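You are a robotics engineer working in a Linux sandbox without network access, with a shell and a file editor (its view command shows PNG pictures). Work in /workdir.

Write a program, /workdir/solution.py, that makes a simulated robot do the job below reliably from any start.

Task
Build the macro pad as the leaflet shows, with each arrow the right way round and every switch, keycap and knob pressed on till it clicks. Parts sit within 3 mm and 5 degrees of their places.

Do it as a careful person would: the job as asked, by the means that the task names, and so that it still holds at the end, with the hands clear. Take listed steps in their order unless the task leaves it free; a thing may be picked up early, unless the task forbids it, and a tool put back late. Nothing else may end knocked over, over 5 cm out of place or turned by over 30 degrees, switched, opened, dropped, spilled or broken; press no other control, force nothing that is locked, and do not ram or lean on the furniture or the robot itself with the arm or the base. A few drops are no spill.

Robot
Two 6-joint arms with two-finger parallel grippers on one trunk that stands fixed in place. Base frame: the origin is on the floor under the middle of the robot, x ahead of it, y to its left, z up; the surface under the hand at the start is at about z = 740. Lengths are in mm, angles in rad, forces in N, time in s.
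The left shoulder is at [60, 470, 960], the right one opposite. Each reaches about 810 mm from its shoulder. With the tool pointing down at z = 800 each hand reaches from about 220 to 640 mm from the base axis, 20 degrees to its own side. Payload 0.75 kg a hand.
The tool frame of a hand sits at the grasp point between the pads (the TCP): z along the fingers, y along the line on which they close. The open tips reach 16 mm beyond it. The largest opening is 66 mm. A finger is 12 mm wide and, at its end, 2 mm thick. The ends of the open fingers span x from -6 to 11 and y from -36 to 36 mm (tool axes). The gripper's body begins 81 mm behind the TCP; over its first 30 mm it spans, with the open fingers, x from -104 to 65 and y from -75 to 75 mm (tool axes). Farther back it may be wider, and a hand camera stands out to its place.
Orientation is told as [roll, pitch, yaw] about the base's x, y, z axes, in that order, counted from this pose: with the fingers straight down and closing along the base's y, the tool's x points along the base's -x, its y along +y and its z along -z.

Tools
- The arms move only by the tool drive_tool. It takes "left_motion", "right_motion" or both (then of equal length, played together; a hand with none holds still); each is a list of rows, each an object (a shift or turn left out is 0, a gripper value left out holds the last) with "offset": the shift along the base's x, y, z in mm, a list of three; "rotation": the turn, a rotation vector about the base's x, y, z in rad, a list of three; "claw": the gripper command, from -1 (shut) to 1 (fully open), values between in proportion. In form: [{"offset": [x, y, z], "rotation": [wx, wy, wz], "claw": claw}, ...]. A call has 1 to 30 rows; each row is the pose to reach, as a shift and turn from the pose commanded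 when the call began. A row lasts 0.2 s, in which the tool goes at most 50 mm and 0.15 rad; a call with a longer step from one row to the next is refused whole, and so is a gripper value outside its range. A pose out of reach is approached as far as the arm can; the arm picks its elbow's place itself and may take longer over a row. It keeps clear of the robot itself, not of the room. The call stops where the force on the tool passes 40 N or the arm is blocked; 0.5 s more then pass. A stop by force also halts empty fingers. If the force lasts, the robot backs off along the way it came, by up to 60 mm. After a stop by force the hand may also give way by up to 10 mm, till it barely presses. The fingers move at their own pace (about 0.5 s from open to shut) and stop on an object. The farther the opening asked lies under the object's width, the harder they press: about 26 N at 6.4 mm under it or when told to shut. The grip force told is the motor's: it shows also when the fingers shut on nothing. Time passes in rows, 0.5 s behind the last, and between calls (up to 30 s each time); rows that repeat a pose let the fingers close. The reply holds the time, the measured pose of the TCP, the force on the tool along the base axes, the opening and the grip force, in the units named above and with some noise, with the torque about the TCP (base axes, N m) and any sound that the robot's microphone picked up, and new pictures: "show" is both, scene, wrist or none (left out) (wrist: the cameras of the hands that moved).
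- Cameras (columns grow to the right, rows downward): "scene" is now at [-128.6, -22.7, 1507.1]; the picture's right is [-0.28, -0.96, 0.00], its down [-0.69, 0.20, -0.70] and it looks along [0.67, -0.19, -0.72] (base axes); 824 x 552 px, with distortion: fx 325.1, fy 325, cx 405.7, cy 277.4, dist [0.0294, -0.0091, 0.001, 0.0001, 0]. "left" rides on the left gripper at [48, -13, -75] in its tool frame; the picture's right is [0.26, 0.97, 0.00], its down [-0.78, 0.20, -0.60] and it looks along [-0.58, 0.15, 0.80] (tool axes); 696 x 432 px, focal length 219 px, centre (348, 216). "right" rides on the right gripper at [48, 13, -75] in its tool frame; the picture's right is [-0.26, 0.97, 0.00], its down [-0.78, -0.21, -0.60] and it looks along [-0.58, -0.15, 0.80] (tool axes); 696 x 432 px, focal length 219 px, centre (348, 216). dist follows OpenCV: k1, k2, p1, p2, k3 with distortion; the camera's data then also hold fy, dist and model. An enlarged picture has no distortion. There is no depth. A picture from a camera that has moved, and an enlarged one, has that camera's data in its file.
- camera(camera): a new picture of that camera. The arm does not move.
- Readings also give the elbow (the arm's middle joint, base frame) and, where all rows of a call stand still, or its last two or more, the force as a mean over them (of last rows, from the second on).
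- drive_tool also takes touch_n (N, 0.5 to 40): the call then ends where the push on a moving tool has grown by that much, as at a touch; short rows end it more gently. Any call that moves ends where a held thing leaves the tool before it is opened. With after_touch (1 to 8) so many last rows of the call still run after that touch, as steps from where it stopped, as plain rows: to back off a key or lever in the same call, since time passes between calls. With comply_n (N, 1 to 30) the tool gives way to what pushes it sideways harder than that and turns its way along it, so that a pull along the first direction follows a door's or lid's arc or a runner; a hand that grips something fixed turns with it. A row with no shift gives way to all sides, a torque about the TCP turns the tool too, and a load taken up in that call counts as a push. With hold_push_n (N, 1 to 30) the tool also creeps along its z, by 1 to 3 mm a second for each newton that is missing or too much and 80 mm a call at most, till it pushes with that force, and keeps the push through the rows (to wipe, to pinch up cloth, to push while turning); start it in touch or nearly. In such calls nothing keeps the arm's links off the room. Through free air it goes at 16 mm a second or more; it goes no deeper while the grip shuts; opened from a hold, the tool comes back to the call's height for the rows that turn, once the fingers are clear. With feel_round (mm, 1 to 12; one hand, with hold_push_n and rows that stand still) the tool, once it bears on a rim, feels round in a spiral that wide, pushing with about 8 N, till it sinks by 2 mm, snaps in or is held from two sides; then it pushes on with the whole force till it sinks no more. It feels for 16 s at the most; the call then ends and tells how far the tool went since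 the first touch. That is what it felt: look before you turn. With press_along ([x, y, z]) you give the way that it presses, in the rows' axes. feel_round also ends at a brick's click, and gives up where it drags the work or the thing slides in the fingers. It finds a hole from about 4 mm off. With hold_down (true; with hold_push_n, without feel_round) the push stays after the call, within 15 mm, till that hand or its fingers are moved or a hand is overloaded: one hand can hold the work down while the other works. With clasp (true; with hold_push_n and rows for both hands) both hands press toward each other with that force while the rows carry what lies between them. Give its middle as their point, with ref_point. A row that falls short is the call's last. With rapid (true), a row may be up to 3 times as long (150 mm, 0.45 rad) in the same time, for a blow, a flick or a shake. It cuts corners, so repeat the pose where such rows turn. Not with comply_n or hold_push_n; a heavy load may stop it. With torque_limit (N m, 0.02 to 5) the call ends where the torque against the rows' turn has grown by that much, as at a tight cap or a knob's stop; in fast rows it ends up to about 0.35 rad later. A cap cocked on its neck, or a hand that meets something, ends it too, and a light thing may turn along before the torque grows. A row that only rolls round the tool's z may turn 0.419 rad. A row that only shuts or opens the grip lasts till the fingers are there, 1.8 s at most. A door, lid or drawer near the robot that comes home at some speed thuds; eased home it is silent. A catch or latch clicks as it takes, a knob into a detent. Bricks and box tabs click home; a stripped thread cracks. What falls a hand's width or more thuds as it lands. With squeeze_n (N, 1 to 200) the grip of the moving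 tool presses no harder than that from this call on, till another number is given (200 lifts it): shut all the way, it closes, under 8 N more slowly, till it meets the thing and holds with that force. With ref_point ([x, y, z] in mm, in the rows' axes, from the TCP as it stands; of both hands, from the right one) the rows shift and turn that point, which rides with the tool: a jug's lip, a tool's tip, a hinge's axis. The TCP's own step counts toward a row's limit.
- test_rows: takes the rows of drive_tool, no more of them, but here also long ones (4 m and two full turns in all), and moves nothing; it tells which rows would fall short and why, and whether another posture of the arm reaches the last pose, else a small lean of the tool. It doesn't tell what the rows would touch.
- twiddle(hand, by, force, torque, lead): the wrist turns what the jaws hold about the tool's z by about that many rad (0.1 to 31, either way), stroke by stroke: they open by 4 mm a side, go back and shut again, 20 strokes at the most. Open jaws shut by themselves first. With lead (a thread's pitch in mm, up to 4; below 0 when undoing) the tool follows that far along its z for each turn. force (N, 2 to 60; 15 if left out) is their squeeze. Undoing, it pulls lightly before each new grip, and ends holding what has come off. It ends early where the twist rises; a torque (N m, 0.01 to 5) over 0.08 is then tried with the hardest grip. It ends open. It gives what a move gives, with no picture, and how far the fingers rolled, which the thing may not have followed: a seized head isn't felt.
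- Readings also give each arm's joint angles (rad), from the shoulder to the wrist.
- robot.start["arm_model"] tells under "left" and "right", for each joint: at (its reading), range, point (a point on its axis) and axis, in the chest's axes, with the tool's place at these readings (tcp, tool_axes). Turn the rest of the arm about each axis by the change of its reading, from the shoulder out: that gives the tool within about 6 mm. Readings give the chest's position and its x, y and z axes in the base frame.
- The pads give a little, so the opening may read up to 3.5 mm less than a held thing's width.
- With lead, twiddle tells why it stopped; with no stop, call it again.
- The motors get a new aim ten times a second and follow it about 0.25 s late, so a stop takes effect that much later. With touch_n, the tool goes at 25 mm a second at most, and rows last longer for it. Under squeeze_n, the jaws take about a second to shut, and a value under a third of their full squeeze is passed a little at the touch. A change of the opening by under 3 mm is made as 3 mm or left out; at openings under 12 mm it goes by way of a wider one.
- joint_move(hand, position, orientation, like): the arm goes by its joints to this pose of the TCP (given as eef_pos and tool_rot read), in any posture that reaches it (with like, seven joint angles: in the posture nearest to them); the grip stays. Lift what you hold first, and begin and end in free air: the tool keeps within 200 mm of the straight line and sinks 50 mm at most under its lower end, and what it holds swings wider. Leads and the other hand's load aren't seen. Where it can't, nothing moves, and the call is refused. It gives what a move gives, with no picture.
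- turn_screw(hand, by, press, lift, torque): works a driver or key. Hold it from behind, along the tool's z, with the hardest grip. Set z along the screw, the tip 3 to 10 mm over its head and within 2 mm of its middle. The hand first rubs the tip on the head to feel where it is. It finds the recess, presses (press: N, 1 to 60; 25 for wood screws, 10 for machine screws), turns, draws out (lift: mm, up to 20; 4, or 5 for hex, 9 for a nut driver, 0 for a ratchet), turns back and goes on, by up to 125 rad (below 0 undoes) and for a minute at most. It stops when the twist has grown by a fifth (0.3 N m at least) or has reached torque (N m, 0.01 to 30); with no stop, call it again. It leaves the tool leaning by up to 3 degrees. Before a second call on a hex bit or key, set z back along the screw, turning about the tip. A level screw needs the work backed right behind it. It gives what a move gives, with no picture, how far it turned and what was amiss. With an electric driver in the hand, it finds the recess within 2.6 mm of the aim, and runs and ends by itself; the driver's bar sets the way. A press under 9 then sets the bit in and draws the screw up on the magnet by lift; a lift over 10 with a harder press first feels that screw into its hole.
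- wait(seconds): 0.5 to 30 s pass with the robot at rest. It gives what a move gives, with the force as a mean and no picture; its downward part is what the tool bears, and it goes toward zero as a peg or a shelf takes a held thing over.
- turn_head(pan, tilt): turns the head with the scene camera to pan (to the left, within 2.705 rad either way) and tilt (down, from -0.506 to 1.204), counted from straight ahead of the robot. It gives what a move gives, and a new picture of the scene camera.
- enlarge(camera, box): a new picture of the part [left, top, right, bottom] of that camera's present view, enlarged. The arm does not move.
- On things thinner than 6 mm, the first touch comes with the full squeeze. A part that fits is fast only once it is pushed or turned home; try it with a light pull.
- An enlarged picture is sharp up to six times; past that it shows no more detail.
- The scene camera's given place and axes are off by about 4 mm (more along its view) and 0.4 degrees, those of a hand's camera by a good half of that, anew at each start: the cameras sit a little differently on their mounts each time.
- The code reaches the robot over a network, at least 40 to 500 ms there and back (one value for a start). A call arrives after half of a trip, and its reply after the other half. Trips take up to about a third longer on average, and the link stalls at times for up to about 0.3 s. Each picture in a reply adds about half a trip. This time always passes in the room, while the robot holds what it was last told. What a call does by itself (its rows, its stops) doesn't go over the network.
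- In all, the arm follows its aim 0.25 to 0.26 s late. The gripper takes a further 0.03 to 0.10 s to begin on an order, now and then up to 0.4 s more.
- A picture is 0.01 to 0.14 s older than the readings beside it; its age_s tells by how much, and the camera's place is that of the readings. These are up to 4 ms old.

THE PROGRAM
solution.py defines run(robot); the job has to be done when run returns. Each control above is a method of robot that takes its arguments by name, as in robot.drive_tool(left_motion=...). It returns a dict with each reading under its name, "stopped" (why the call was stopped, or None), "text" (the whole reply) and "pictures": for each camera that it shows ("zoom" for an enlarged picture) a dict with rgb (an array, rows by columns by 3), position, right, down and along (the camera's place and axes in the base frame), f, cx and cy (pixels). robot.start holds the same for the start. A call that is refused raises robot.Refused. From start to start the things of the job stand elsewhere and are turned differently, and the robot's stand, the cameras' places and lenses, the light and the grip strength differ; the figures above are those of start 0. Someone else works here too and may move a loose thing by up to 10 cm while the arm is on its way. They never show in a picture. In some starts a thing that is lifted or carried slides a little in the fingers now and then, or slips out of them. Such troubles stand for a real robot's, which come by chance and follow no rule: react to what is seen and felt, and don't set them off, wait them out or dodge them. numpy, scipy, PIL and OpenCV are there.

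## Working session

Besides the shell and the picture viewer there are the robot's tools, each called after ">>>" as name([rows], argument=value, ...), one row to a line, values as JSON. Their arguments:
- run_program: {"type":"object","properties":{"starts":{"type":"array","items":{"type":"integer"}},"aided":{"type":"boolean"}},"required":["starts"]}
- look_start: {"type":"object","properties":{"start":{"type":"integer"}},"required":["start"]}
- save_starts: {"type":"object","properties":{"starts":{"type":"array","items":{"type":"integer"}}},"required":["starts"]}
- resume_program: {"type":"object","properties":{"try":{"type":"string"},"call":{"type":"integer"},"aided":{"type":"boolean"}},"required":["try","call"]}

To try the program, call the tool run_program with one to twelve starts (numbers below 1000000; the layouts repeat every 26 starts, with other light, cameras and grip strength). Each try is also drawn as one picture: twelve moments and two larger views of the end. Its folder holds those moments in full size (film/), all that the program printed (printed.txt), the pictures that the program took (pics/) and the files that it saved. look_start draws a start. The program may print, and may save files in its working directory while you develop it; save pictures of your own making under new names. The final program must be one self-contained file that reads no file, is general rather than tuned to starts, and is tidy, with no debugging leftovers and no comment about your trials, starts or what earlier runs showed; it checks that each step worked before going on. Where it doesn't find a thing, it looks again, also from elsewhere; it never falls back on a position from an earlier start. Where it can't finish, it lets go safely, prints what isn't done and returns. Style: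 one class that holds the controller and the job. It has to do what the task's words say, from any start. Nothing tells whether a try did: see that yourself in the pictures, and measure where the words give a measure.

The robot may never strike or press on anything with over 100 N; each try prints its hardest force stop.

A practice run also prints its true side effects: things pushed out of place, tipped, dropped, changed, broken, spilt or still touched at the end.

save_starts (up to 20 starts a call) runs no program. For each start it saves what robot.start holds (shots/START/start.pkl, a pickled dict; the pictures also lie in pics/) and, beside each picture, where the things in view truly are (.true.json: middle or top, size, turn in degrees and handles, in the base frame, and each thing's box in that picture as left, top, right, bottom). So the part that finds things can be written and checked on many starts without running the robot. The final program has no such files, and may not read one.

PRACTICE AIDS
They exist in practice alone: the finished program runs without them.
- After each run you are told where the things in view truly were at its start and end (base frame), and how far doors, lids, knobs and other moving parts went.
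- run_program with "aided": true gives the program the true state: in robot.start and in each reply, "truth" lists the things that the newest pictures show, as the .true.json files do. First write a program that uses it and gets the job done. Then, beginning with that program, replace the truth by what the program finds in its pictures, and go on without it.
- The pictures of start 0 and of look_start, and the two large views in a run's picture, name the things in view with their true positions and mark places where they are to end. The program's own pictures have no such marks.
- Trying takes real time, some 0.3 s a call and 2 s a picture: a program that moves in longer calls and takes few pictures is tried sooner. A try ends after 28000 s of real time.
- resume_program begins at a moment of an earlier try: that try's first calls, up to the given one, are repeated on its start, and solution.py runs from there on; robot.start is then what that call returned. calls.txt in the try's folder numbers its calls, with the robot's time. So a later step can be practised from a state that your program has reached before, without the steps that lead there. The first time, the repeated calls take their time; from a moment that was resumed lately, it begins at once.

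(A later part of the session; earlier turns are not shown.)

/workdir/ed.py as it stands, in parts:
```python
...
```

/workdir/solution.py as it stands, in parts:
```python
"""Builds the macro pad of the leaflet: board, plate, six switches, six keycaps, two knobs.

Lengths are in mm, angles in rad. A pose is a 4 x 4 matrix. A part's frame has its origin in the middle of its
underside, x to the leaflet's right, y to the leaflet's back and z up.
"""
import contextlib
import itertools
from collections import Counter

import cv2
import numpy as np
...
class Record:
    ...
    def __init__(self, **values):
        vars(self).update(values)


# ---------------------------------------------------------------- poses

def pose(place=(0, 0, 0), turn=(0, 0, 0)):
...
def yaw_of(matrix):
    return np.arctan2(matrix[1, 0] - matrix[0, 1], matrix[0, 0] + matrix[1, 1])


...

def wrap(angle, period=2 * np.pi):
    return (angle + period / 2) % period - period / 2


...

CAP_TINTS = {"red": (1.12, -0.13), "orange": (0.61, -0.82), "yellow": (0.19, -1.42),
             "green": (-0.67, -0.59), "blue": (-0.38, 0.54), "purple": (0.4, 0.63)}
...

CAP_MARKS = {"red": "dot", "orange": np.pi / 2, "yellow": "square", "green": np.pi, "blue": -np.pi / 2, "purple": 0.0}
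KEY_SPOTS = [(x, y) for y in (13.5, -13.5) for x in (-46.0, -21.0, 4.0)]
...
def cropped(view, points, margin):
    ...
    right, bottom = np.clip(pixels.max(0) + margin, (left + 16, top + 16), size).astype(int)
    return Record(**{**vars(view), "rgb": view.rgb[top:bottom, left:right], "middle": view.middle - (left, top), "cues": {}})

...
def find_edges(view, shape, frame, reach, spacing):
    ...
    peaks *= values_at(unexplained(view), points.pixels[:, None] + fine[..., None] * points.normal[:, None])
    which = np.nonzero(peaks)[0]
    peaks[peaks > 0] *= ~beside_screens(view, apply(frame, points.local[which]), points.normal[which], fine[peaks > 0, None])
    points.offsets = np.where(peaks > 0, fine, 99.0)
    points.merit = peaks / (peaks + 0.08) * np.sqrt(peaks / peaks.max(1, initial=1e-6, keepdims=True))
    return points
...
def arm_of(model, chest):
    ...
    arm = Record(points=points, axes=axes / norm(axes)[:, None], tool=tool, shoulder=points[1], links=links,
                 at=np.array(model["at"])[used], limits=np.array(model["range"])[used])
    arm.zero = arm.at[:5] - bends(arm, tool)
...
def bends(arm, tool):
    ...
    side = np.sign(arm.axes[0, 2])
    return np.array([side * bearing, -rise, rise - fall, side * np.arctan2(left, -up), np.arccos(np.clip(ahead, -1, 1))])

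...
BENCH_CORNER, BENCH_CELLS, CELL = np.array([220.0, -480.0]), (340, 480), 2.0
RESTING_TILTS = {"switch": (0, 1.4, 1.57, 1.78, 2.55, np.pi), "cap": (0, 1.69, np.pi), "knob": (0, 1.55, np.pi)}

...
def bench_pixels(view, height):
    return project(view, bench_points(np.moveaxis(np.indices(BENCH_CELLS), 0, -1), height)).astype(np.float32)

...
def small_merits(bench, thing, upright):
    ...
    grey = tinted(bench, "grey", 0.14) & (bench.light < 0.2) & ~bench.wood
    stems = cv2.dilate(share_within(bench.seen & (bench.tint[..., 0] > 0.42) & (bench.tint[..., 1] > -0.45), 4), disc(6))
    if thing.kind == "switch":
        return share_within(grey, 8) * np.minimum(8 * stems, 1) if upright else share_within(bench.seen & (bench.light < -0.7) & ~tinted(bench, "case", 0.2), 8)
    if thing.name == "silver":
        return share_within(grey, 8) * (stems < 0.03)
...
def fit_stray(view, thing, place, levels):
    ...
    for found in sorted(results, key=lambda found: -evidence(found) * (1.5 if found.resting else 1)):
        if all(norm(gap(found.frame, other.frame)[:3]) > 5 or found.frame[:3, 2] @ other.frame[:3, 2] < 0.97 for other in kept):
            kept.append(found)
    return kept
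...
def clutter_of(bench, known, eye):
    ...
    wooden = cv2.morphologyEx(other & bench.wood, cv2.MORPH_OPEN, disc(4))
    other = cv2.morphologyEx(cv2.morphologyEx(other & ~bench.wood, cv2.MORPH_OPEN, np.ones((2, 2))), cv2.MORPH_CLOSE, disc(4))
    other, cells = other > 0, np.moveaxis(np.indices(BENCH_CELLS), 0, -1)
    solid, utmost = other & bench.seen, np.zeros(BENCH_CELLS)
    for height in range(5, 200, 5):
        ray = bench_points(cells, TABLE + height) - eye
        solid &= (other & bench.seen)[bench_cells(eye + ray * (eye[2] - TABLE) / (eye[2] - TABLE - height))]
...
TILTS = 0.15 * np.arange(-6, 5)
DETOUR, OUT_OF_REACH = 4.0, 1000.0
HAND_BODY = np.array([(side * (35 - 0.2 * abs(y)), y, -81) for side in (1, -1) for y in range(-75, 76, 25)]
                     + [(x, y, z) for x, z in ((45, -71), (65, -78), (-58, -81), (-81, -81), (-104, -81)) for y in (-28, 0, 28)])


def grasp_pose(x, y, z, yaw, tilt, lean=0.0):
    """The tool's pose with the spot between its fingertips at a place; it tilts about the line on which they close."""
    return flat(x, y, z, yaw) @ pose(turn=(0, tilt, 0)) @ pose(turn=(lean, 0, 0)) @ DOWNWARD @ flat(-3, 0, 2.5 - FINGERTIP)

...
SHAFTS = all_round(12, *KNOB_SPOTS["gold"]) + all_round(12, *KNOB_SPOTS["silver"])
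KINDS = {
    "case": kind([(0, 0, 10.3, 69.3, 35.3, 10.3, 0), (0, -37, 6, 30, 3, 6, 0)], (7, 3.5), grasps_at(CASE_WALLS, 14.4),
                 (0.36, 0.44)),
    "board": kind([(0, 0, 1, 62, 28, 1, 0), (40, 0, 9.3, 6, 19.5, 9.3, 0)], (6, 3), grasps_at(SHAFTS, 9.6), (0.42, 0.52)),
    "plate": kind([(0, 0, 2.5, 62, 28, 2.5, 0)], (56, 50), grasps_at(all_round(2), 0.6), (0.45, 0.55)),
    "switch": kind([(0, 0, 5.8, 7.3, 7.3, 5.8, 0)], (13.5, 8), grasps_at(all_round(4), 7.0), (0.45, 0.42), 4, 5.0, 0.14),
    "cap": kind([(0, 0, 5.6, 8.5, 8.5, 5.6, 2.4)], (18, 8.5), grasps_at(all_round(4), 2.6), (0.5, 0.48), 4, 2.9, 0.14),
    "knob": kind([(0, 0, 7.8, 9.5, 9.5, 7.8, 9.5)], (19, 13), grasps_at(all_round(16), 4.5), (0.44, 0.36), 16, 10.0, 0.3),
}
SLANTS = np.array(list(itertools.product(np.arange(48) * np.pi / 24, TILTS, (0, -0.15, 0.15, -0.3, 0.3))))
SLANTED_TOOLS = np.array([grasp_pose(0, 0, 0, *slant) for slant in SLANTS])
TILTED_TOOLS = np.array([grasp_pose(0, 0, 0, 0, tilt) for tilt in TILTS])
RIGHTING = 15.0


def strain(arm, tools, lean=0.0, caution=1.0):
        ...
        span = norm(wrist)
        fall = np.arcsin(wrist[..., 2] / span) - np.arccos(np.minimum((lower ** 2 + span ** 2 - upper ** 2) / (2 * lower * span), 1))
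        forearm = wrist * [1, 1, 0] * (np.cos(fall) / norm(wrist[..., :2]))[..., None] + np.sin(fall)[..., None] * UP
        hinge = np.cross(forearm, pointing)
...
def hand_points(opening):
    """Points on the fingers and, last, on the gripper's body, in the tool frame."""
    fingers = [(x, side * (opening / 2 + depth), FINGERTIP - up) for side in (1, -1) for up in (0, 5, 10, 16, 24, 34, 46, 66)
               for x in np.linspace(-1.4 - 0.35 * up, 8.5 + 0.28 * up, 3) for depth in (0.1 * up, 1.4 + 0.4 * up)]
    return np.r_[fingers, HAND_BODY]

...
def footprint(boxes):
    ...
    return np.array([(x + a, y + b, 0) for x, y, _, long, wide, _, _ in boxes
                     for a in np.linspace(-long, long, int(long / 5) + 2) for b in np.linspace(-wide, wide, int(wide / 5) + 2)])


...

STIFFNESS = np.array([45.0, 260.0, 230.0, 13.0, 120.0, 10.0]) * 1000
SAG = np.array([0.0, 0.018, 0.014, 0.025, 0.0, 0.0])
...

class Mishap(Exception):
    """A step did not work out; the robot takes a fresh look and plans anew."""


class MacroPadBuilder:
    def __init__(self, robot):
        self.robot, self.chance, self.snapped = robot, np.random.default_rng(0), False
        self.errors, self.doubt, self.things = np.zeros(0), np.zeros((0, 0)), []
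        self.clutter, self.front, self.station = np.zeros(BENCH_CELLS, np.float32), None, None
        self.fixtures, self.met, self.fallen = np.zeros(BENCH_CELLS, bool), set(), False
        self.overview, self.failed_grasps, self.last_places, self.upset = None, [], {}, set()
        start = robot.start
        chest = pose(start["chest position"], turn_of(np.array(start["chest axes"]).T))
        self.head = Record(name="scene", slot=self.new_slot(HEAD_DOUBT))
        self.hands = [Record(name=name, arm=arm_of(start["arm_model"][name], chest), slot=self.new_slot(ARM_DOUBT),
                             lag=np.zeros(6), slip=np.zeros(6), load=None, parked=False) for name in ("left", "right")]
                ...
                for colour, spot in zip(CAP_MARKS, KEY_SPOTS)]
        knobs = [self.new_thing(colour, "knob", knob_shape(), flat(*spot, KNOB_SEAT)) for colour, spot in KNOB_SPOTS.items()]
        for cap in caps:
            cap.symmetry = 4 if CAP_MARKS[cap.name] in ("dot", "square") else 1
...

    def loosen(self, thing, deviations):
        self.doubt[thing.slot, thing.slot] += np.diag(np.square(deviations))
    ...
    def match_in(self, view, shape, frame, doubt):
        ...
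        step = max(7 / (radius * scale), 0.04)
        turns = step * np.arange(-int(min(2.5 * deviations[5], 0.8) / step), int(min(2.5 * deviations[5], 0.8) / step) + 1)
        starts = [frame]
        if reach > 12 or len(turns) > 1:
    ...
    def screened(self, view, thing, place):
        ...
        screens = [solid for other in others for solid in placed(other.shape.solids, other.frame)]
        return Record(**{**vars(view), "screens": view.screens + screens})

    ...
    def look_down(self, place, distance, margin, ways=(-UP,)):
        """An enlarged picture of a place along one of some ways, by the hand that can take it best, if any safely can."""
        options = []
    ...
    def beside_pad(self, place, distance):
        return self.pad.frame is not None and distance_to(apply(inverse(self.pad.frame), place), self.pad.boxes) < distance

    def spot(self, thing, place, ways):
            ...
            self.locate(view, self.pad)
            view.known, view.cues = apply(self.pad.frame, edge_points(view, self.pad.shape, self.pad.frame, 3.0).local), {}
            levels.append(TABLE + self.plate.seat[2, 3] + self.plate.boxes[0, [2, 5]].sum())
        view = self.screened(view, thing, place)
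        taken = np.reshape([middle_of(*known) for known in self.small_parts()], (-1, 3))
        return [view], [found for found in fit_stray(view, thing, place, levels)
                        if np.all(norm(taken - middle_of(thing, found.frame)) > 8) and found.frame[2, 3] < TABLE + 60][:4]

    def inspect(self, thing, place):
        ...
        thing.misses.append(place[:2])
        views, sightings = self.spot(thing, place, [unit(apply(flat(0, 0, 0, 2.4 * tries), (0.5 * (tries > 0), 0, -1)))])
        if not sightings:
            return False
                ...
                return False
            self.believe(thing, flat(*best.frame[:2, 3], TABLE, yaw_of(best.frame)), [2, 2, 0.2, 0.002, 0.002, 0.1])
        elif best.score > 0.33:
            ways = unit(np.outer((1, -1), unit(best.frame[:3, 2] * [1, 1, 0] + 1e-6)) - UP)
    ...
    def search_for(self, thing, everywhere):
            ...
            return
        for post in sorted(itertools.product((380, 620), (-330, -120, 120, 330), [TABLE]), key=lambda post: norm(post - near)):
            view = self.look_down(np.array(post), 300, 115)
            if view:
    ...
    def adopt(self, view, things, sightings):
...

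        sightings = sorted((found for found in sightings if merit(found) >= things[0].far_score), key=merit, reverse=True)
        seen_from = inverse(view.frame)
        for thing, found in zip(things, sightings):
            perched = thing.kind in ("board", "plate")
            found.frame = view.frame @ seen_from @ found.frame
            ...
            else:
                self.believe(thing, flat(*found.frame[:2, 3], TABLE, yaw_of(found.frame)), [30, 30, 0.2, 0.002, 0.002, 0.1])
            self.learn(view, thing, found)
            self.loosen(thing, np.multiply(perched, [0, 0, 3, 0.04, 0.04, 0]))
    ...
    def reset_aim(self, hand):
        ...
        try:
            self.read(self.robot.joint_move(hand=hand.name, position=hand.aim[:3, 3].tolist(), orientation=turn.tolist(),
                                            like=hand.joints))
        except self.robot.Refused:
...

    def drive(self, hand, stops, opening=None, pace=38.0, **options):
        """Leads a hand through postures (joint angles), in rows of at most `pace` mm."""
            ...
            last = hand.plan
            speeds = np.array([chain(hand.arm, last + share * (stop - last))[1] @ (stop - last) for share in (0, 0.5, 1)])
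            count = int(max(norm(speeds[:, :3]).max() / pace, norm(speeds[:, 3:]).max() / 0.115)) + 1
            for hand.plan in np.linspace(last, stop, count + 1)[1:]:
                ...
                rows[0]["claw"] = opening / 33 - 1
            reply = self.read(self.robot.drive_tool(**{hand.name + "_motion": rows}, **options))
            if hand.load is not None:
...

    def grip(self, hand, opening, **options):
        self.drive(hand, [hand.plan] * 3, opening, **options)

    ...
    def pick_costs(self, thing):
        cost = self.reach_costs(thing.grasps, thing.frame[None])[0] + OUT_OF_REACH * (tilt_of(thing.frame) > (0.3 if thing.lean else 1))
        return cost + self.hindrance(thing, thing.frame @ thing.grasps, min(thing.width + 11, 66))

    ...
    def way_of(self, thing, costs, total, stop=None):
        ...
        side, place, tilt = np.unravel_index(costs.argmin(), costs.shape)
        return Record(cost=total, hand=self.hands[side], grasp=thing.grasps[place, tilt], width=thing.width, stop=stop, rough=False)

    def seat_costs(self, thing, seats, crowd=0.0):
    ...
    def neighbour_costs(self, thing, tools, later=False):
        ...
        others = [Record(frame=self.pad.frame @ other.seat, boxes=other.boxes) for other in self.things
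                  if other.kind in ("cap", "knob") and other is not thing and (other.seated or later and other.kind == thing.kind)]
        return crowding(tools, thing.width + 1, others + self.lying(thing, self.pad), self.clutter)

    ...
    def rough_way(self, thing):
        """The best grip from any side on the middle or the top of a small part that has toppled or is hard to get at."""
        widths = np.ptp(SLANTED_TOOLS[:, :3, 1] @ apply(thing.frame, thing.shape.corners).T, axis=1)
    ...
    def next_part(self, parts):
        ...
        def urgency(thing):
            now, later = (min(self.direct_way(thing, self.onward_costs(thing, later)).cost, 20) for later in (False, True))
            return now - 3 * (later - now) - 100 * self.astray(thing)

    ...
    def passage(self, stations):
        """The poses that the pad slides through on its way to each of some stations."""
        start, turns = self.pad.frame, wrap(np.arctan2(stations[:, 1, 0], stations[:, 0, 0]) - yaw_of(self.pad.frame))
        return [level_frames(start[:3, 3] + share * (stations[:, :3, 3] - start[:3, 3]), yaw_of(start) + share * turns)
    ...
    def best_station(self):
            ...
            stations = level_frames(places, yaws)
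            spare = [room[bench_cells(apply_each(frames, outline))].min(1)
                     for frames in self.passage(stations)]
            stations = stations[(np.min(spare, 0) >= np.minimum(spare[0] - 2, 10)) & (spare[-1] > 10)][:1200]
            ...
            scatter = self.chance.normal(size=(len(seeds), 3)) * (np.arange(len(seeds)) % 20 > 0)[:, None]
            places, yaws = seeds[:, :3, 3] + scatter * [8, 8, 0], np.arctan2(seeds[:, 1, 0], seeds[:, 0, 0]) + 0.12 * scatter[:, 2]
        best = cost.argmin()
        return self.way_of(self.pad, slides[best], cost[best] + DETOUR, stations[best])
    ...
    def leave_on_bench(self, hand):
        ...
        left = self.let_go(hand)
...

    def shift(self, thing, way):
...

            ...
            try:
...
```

```bash
cd /workdir && cat > tmp/p8.py <<'E'
import sys;sys.path.insert(0,'/workdir')
from ed import *
A,B,C,D,E_,F_,M,N,O=('src/'+x+'.py' for x in ('a_geom','b_shapes','c_fit','d_arm','e_scene','f_plan','m_core','n_plan','o_job'))
between(A,'"""Builds the macro pad','import contextlib','''"""Builds the macro pad of the leaflet: board, plate, six switches, six keycaps, two knobs.

The head finds the parts by their colours and edges; the hands' cameras measure them from close by. Each sighting also
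teaches a Kalman filter how far the arms' readings are off. Small parts are tipped, felt into their seats and pressed
till a snap is heard. After any trouble the robot draws back, looks again and plans anew.

Lengths are in mm, angles in rad. A pose is a 4 x 4 matrix. A part's frame has its origin in the middle of its
underside, x to the leaflet's right, y to the leaflet's back and z up.
"""
''')
sub(B,'CAP_TINTS = {','# A tint is log(red / green), log(blue / green). A cue is the kind of contrast that shows an edge.\nCAP_TINTS = {')
sub(B,'CAP_MARKS = {','# The leaflet: each cap\'s mark or the direction of its arrow, in the order of the keys\' spots.\nCAP_MARKS = {')
sub(C,'''    return Record(**{**vars(view), "rgb": view.rgb[top:bottom, left:right], "middle": view.middle - (left, top), "cues": {}})''',
'''    return view.but(rgb=view.rgb[top:bottom, left:right], middle=view.middle - (left, top), cues={})''')
sub(A,'''        vars(self).update(values)
''','''        vars(self).update(values)

    def but(self, **changes):
        return Record(**{**vars(self), **changes})
''')
sub(M,'''Record(**{**vars(view), "screens": view.screens + screens})''','''view.but(screens=view.screens + screens)''')
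sub(C,'''    which = np.nonzero(peaks)[0]
    peaks[peaks > 0] *= ~beside_screens(view, apply(frame, points.local[which]), points.normal[which], fine[peaks > 0, None])
''','''    which = np.nonzero(peaks)[0]
    world = apply(frame, points.local[which])
    peaks[peaks > 0] *= ~beside_screens(view, world, points.normal[which], fine[peaks > 0, None])
''')
sub(D,'''    return np.array([side * bearing, -rise, rise - fall, side * np.arctan2(left, -up), np.arccos(np.clip(ahead, -1, 1))])''',
'''    twist, pitch = np.arctan2(left, -up), np.arccos(np.clip(ahead, -1, 1))
    return np.array([side * bearing, -rise, rise - fall, side * twist, pitch])''')
sub(D,'''                 at=np.array(model["at"])[used], limits=np.array(model["range"])[used])''','''                 at=np.array(model["at"])[used])''')
between(E_,'''    stems = cv2.dilate(share_within''','''    if thing.name == "silver":''','''    red = bench.seen & (bench.tint[..., 0] > 0.42) & (bench.tint[..., 1] > -0.45)
    stems = cv2.dilate(share_within(red, 4), disc(6))
    if thing.kind == "switch" and upright:
        return share_within(grey, 8) * np.minimum(8 * stems, 1)
    if thing.kind == "switch":
        return share_within(bench.seen & (bench.light < -0.7) & ~tinted(bench, "case", 0.2), 8)
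''')
sub(E_,'''        if all(norm(gap(found.frame, other.frame)[:3]) > 5 or found.frame[:3, 2] @ other.frame[:3, 2] < 0.97 for other in kept):''',
'''        if all(norm(gap(found.frame, other.frame)[:3]) > 5 or found.frame[:3, 2] @ other.frame[:3, 2] < 0.97
               for other in kept):''')
sub(E_,'''    other = cv2.morphologyEx(cv2.morphologyEx(other & ~bench.wood, cv2.MORPH_OPEN, np.ones((2, 2))), cv2.MORPH_CLOSE, disc(4))
    other, cells = other > 0, np.moveaxis(np.indices(BENCH_CELLS), 0, -1)
''','''    other = cv2.morphologyEx(other & ~bench.wood, cv2.MORPH_OPEN, np.ones((2, 2)))
    other = cv2.morphologyEx(other, cv2.MORPH_CLOSE, disc(4)) > 0
''')
sub(E_,'ray = bench_points(cells, TABLE + height) - eye','ray = bench_points(ALL_CELLS, TABLE + height) - eye')
sub(E_,'np.moveaxis(np.indices(BENCH_CELLS), 0, -1)','ALL_CELLS',9)
sub(E_,'RESTING_TILTS = ','ALL_CELLS = np.moveaxis(np.indices(BENCH_CELLS), 0, -1)\nRESTING_TILTS = ')
sub(F_,'''                     + [(x, y, z) for x, z in ((45, -71), (65, -78), (-58, -81), (-81, -81), (-104, -81)) for y in (-28, 0, 28)])''',
'''                     + [(x, y, z) for x, z in ((45, -71), (65, -78), (-58, -81), (-81, -81), (-104, -81))
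                        for y in (-28, 0, 28)])''')
sub(F_,'''    return flat(x, y, z, yaw) @ pose(turn=(0, tilt, 0)) @ pose(turn=(lean, 0, 0)) @ DOWNWARD @ flat(-3, 0, 2.5 - FINGERTIP)''',
'''    slant = pose(turn=(0, tilt, 0)) @ pose(turn=(lean, 0, 0))
    return flat(x, y, z, yaw) @ slant @ DOWNWARD @ flat(-3, 0, 2.5 - FINGERTIP)''')
between(F_,'KINDS = {','SLANTS = ','''KINDS = {
    "case": kind([(0, 0, 10.3, 69.3, 35.3, 10.3, 0), (0, -37, 6, 30, 3, 6, 0)], widths=(7, 3.5),
                 grasps=grasps_at(CASE_WALLS, 14.4), scores=(0.36, 0.44)),
    "board": kind([(0, 0, 1, 62, 28, 1, 0), (40, 0, 9.3, 6, 19.5, 9.3, 0)], widths=(6, 3),
                  grasps=grasps_at(SHAFTS, 9.6), scores=(0.42, 0.52)),
    "plate": kind([(0, 0, 2.5, 62, 28, 2.5, 0)], widths=(56, 50),
                  grasps=grasps_at(all_round(2), 0.6), scores=(0.45, 0.55)),
    "switch": kind([(0, 0, 5.8, 7.3, 7.3, 5.8, 0)], widths=(13.5, 8),
                   grasps=grasps_at(all_round(4), 7.0), scores=(0.45, 0.42), symmetry=4, drop=5.0, lean=0.14),
    "cap": kind([(0, 0, 5.6, 8.5, 8.5, 5.6, 2.4)], widths=(18, 8.5),
                grasps=grasps_at(all_round(4), 2.6), scores=(0.5, 0.48), symmetry=4, drop=2.9, lean=0.14),
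    "knob": kind([(0, 0, 7.8, 9.5, 9.5, 7.8, 9.5)], widths=(19, 13),
                 grasps=grasps_at(all_round(16), 4.5), scores=(0.44, 0.36), symmetry=16, drop=10.0, lean=0.3),
}
''')
sub(F_,'DETOUR, OUT_OF_REACH = 4.0, 1000.0\n','# Costs in planning: of putting a thing down on its way, of each radian it stays tilted, and of the impossible.\nDETOUR, RIGHTING, OUT_OF_REACH = 4.0, 15.0, 1000.0\n')
sub(F_,'RIGHTING = 15.0\n','')
sub(F_,'''        fall = np.arcsin(wrist[..., 2] / span) - np.arccos(np.minimum((lower ** 2 + span ** 2 - upper ** 2) / (2 * lower * span), 1))
''','''        bend = np.arccos(np.minimum((lower ** 2 + span ** 2 - upper ** 2) / (2 * lower * span), 1))
        fall = np.arcsin(wrist[..., 2] / span) - bend
''')
sub(F_,'''    fingers = [(x, side * (opening / 2 + depth), FINGERTIP - up) for side in (1, -1) for up in (0, 5, 10, 16, 24, 34, 46, 66)
''','''    fingers = [(x, side * (opening / 2 + depth), FINGERTIP - up)
               for side in (1, -1) for up in (0, 5, 10, 16, 24, 34, 46, 66)
''')
sub(F_,'''                     for a in np.linspace(-long, long, int(long / 5) + 2) for b in np.linspace(-wide, wide, int(wide / 5) + 2)])''',
'''                     for a in np.linspace(-long, long, int(long / 5) + 2)
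                     for b in np.linspace(-wide, wide, int(wide / 5) + 2)])''')
between(M,'STIFFNESS = ','class Mishap','''# The soft joints: stiffness (N mm / rad), and how far (rad) weight and friction hold each one back.
STIFFNESS = np.array([45.0, 260.0, 230.0, 13.0, 120.0, 10.0]) * 1000
SAG = np.array([0.0, 0.018, 0.014, 0.025, 0.0, 0.0])
FRICTION = np.array([0.0015, 0.007, 0.007, 0.0015, 0.004, 0.0025])
LOAD_FRICTION = np.array([0.0, 0.007, 0.001, 0.0, 0.0, 0.0])
SLIDING_FORCE = 2.0

# Deviations of an arm's errors, of the head's, and of a part in the fingers; then covariances of sightings.
ARM_DOUBT = np.array([0.012, 0.02, 0.02, 0.04, 0.04, 0.07, 0.01, 0.01, 1.2])
HEAD_DOUBT = np.array([4, 4, 4, 0.007, 0.007, 0.007])
HOLD_DOUBT, SLIDE_DOUBT = np.array([1.0, 0.4, 0.5, 0.015, 0.03, 0.015]), np.array([3.0, 0.5, 3.0, 0.04, 0.2, 0.1])
SIGHT_DOUBT = np.diag(np.array([0.35, 0.35, 0.35, 0.004, 0.004, 0.002]) ** 2)
WIDER_DOUBT = np.diag(np.array([2.0, 2.0, 2.0, 0.025, 0.025, 0.01]) ** 2)
STRAY_DOUBT = np.diag(np.array([1.5, 1.5, 1.5, 0.03, 0.03, 0.03]) ** 2)


''')
between(M,'class MacroPadBuilder:','        start = robot.start','''class MacroPadBuilder:
    """Sees, plans and moves. A thing's `frame` is None while it is held, built in or not found."""

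    def __init__(self, robot):
        self.robot, self.chance, self.snapped = robot, np.random.default_rng(0), False
        self.errors, self.doubt, self.things = np.zeros(0), np.zeros((0, 0)), []
        self.clutter, self.fixtures = np.zeros(BENCH_CELLS, np.float32), np.zeros(BENCH_CELLS, bool)
        self.overview, self.front, self.station = None, None, None
        self.failed_grasps, self.last_places, self.fallen = [], {}, False
        self.met, self.upset = set(), set()
''')
sub(M,'''        knobs = [self.new_thing(colour, "knob", knob_shape(), flat(*spot, KNOB_SEAT)) for colour, spot in KNOB_SPOTS.items()]''',
'''        knobs = [self.new_thing(colour, "knob", knob_shape(), flat(*spot, KNOB_SEAT))
                 for colour, spot in KNOB_SPOTS.items()]''')
sub(M,'''        turns = step * np.arange(-int(min(2.5 * deviations[5], 0.8) / step), int(min(2.5 * deviations[5], 0.8) / step) + 1)
''','''        count = int(min(2.5 * deviations[5], 0.8) / step)
        turns = step * np.arange(-count, count + 1)
''')
sub(M,'''"""An enlarged picture of a place along one of some ways, by the hand that can take it best, if any safely can."""''',
'''"""An enlarged picture of a place along one of some ways, by the better hand, or None if neither safely can."""''')
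sub(M,'''        return self.pad.frame is not None and distance_to(apply(inverse(self.pad.frame), place), self.pad.boxes) < distance
''','''        pad = self.pad
        return pad.frame is not None and distance_to(apply(inverse(pad.frame), place), pad.boxes) < distance
''')
sub(M,'''            view.known, view.cues = apply(self.pad.frame, edge_points(view, self.pad.shape, self.pad.frame, 3.0).local), {}
''','''            edges = edge_points(view, self.pad.shape, self.pad.frame, 3.0)
            view.known, view.cues = apply(self.pad.frame, edges.local), {}
''')
sub(M,'''        return [view], [found for found in fit_stray(view, thing, place, levels)
                        if np.all(norm(taken - middle_of(thing, found.frame)) > 8) and found.frame[2, 3] < TABLE + 60][:4]
''','''        sightings = [found for found in fit_stray(view, thing, place, levels)
                     if np.all(norm(taken - middle_of(thing, found.frame)) > 8) and found.frame[2, 3] < TABLE + 60]
        return [view], sightings[:4]
''')
sub(M,'''        views, sightings = self.spot(thing, place, [unit(apply(flat(0, 0, 0, 2.4 * tries), (0.5 * (tries > 0), 0, -1)))])
''','''        way = unit(apply(flat(0, 0, 0, 2.4 * tries), (0.5 * (tries > 0), 0, -1)))
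        views, sightings = self.spot(thing, place, [way])
''')
sub(M,'''        for post in sorted(itertools.product((380, 620), (-330, -120, 120, 330), [TABLE]), key=lambda post: norm(post - near)):
''','''        posts = itertools.product((380, 620), (-330, -120, 120, 330), [TABLE])
        for post in sorted(posts, key=lambda post: norm(post - near)):
''')
sub(M,'''        sightings = sorted((found for found in sightings if merit(found) >= things[0].far_score), key=merit, reverse=True)
        seen_from = inverse(view.frame)
        for thing, found in zip(things, sightings):
''','''        sightings = [found for found in sightings if merit(found) >= things[0].far_score]
        seen_from = inverse(view.frame)
        for thing, found in zip(things, sorted(sightings, key=merit, reverse=True)):
''')
sub(M,'''                self.believe(thing, flat(*found.frame[:2, 3], TABLE, yaw_of(found.frame)), [30, 30, 0.2, 0.002, 0.002, 0.1])
''','''                self.believe_on_bench(thing, found.frame[:3, 3], yaw_of(found.frame), 30, 0.1)
''')
sub(M,'''            self.believe(thing, flat(*best.frame[:2, 3], TABLE, yaw_of(best.frame)), [2, 2, 0.2, 0.002, 0.002, 0.1])
''','''            self.believe_on_bench(thing, best.frame[:3, 3], yaw_of(best.frame), 2, 0.1)
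''')
sub(O,'''        self.believe(thing, flat(*middle_of(thing, left)[:2], TABLE, yaw_of(left)), [2, 2, 0.2, 0.002, 0.002, 0.04])
''','''        self.believe_on_bench(thing, middle_of(thing, left), yaw_of(left), 2, 0.04)
''')
sub(M,'''    def loosen(self''','''    def believe_on_bench(self, thing, place, yaw, place_doubt, yaw_doubt):
        self.believe(thing, flat(*place[:2], TABLE, yaw), [place_doubt, place_doubt, 0.2, 0.002, 0.002, yaw_doubt])

    def loosen(self''')
sub(M,'''            self.read(self.robot.joint_move(hand=hand.name, position=hand.aim[:3, 3].tolist(), orientation=turn.tolist(),
                                            like=hand.joints))''','''            self.read(self.robot.joint_move(hand=hand.name, position=hand.aim[:3, 3].tolist(),
                                            orientation=turn.tolist(), like=hand.joints))''')
sub(M,'''            speeds = np.array([chain(hand.arm, last + share * (stop - last))[1] @ (stop - last) for share in (0, 0.5, 1)])
''','''            speeds = np.array([chain(hand.arm, angles)[1] @ (stop - last) for angles in np.linspace(last, stop, 3)])
''')
sub(M,'pace=38.0, **options):','pace=38.0):')
sub(M,'rows}, **options))','rows}))')
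sub(M,'''    def grip(self, hand, opening, **options):
        self.drive(hand, [hand.plan] * 3, opening, **options)''','''    def grip(self, hand, opening):
        self.drive(hand, [hand.plan] * 3, opening)''')
sub(N,'''        cost = self.reach_costs(thing.grasps, thing.frame[None])[0] + OUT_OF_REACH * (tilt_of(thing.frame) > (0.3 if thing.lean else 1))
''','''        toppled = tilt_of(thing.frame) > (0.3 if thing.lean else 1)
        cost = self.reach_costs(thing.grasps, thing.frame[None])[0] + OUT_OF_REACH * toppled
''')
sub(N,'''        return Record(cost=total, hand=self.hands[side], grasp=thing.grasps[place, tilt], width=thing.width, stop=stop, rough=False)''',
'''        return Record(cost=total, hand=self.hands[side], grasp=thing.grasps[place, tilt], width=thing.width, stop=stop,
                      rough=False)''')
sub(N,'''                  if other.kind in ("cap", "knob") and other is not thing and (other.seated or later and other.kind == thing.kind)]''',
'''                  if other.kind in ("cap", "knob") and other is not thing
                  and (other.seated or later and other.kind == thing.kind)]''')
sub(N,'''"""The best grip from any side on the middle or the top of a small part that has toppled or is hard to get at."""''',
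'''"""The best grip from any side on the middle or top of a small part that has toppled or is hard to get at."""''')
sub(N,'''            now, later = (min(self.direct_way(thing, self.onward_costs(thing, later)).cost, 20) for later in (False, True))
''','''            now, later = (min(self.direct_way(thing, self.onward_costs(thing, crowded)).cost, 20)
                          for crowded in (False, True))
''')
sub(N,'''            places, yaws = seeds[:, :3, 3] + scatter * [8, 8, 0], np.arctan2(seeds[:, 1, 0], seeds[:, 0, 0]) + 0.12 * scatter[:, 2]
''','''            places, yaws = seeds[:, :3, 3] + scatter * [8, 8, 0], yaw_of(seeds) + 0.12 * scatter[:, 2]
''')
sub(N,'wrap(np.arctan2(stations[:, 1, 0], stations[:, 0, 0]) - yaw_of(self.pad.frame))','wrap(yaw_of(stations) - yaw_of(self.pad.frame))')
sub(A,'np.arctan2(matrix[1, 0] - matrix[0, 1], matrix[0, 0] + matrix[1, 1])','np.arctan2(matrix[..., 1, 0] - matrix[..., 0, 1], matrix[..., 0, 0] + matrix[..., 1, 1])')
sub(A,'''def wrap(angle, period=2 * np.pi):
    return (angle + period / 2) % period - period / 2''','''def wrap(angle):
    return (angle + np.pi) % (2 * np.pi) - np.pi''')
sub(N,'''            spare = [room[bench_cells(apply_each(frames, outline))].min(1)
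                     for frames in self.passage(stations)]''','''            spare = [room[bench_cells(apply_each(frames, outline))].min(1) for frames in self.passage(stations)]''')
sub(O,'''        seats = np.array([thing.seat @ flat(0, 0, 0, 2 * np.pi * turn / thing.symmetry) for turn in range(thing.symmetry)])
''','''        seats = thing.seat @ np.array([flat(x, y, 0, yaw) for x, y, yaw in all_round(thing.symmetry)])
''')
sub(O,'''            self.drive(hand, [self.bearing(hand, raised(upright, depth), -2 * UP) for depth in np.r_[depths, depths[[-1, -1]]]])
''','''            stops = [self.bearing(hand, raised(upright, depth), -2 * UP) for depth in depths]
            self.drive(hand, stops + stops[-1:] * 2)
''')
between(O,'''            for index, thing in enumerate(large):''','''                    seen.append(thing)''','''            for thing, (reach, height, turn, tilt, margin) in zip(large, GAUGING_VIEWS):
                outward = (thing.frame[:3, 3] - hand.arm.shoulder) * [1, 1, 0]
                place = hand.arm.shoulder + outward * min(1, reach / norm(outward))
                post = flat(*place[:2], TABLE + height, np.arctan2(outward[1], outward[0]) + turn)
                self.fly(hand, post @ pose(turn=(0, tilt, 0)) @ DOWNWARD, 66)
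                if thing is large[0]:
                    self.find_fingers(hand)
                if self.locate(self.look(hand, apply(thing.frame, thing.shape.corners), margin), thing):
''')
sub(M,'''

class Mishap''','''
# The first looks of a hand differ in posture: reach, height, turn and tilt of the tool, and the picture's margin.
GAUGING_VIEWS = (500, 130, 0.0, 0.0, 45), (550, 100, 0.7, -0.15, 25), (520, 110, -0.7, -0.3, 25)


class Mishap''')
sub(O,'''                if hand.setbacks == 1 and hand.load in parts and self.pad.frame is not None and self.seat_for(hand)[1] < 15:
''','''                due = hand.load in parts and self.pad.frame is not None
                if due and hand.setbacks == 1 and self.seat_for(hand)[1] < 15:
''')
sub(O,'''            parts = next(parts for parts in ([part for part in step if not part.seated] for step in self.steps) if parts)
''','''            step = next(step for step in self.steps if self.remaining()[0] in step)
            parts = [part for part in step if not part.seated]
''')
E
python3 tmp/p8.py && awk 'length>120{print FILENAME":"FNR": "$0}' src/*.py | cut -c1-200; grep -n 'wrap(' src/*.py | cut -c1-140
cat > fin.sh <<'E'
#!/bin/bash
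cd /workdir
cat src/[a-z]_*.py > solution.py
printf '\n\ndef run(robot):\n    MacroPadBuilder(robot).run()\n' >> solution.py
python3 -m py_compile solution.py && wc -l solution.py
E
chmod +x fin.sh; ./fin.sh; cat tmp/all.py | head -40; cat tmp/t1.py | head -30
```

```text
src/a_geom.py:105:def wrap(angle):
src/n_plan.py:154:        start, turns = self.pad.frame, wrap(yaw_of(stations) - yaw_of(self.pad.frame))
2144 solution.py
# survey of all layouts from the old zooms -> tmp/all.pkl ; then pick costs
import sys,time;sys.path.insert(0,'/workdir/tmp')
from det2 import *
import scn
R=scn.runs();FR=pickle.load(open('/workdir/tmp/scn_frames.pkl','rb'))
def state(n):
    s=builder(n);v=scn.mosaic(R[n]);v=Record(rgb=v.rgb,frame=FR[n],told=FR[n],f=v.f,middle=v.middle,cues={},screens=[],eye=s.head)
    s.park=lambda h:None;s.scene_view=lambda:(s.place_view(v),v)[1];s.survey();return s,v
if __name__=='__main__':
    out={}
    for n in [int(a) for a in sys.argv[1:]] or R:
        s,v=state(n);out[n]=([t.frame for t in s.things],s.clutter,s.front)
        print(n,'missing',[t.name for t in s.missing()],[(t.name,t.frame[:2,3].round().tolist(),round(s.pick_costs(t).min(),1)) for t in s.lying() if s.pick_costs(t).min()>6],flush=True)
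    pickle.dump(out,open('/workdir/tmp/all.pkl','wb'))
import sys,time;sys.path.insert(0,'/workdir/tmp')
from all import *
for n in (6,11,2,25):
    s,v=state(n)
    for t in s.lying():
        if t.lean and s.pick_costs(t).min()>5:
            t0=time.time();w=s.rough_way(t);T=t.frame@w.grasp
            k=np.argmin(np.abs(SLANTED_TOOLS[:,:3,:3]-T[:3,:3]).sum((1,2)))
            print(n,t.name,t.frame[:2,3].round(),'reg',s.pick_costs(t).min().round(1),'rough',w.cost.round(1),w.hand.name,SLANTS[k].round(2),'tipz',apply(T,(3,0,16))[2].round(1),'span',norm(wrist_of(w.hand.arm,T)).round(),'w',w.width.round(1),round(time.time()-t0,1))
```

```bash
cd /workdir && ls && cat fin.sh && ./fin.sh && wc -l solution.py && python -c "import ast;ast.parse(open('solution.py').read())"
```

```text
__pycache__
base.py
dev.py
e1.py
e10.py
e11.py
e12.py
e13.py
e14.py
e15.py
e16.py
e17.py
e18.py
e19.py
e2.py
e20.py
e3.py
e4.py
e5.py
e6.py
e7.py
e8.py
e9.py
ed.py
fin.sh
lay.py
mk.sh
mont.py
pics
runs
shots
solution.py
src
src_v10
src_v8
src_v9
start0
tmp
xp.py
#!/bin/bash
cd /workdir
cat src/[a-z]_*.py > solution.py
printf '\n\ndef run(robot):\n    MacroPadBuilder(robot).run()\n' >> solution.py
python3 -m py_compile solution.py && wc -l solution.py
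2144 solution.py
2144 solution.py
```

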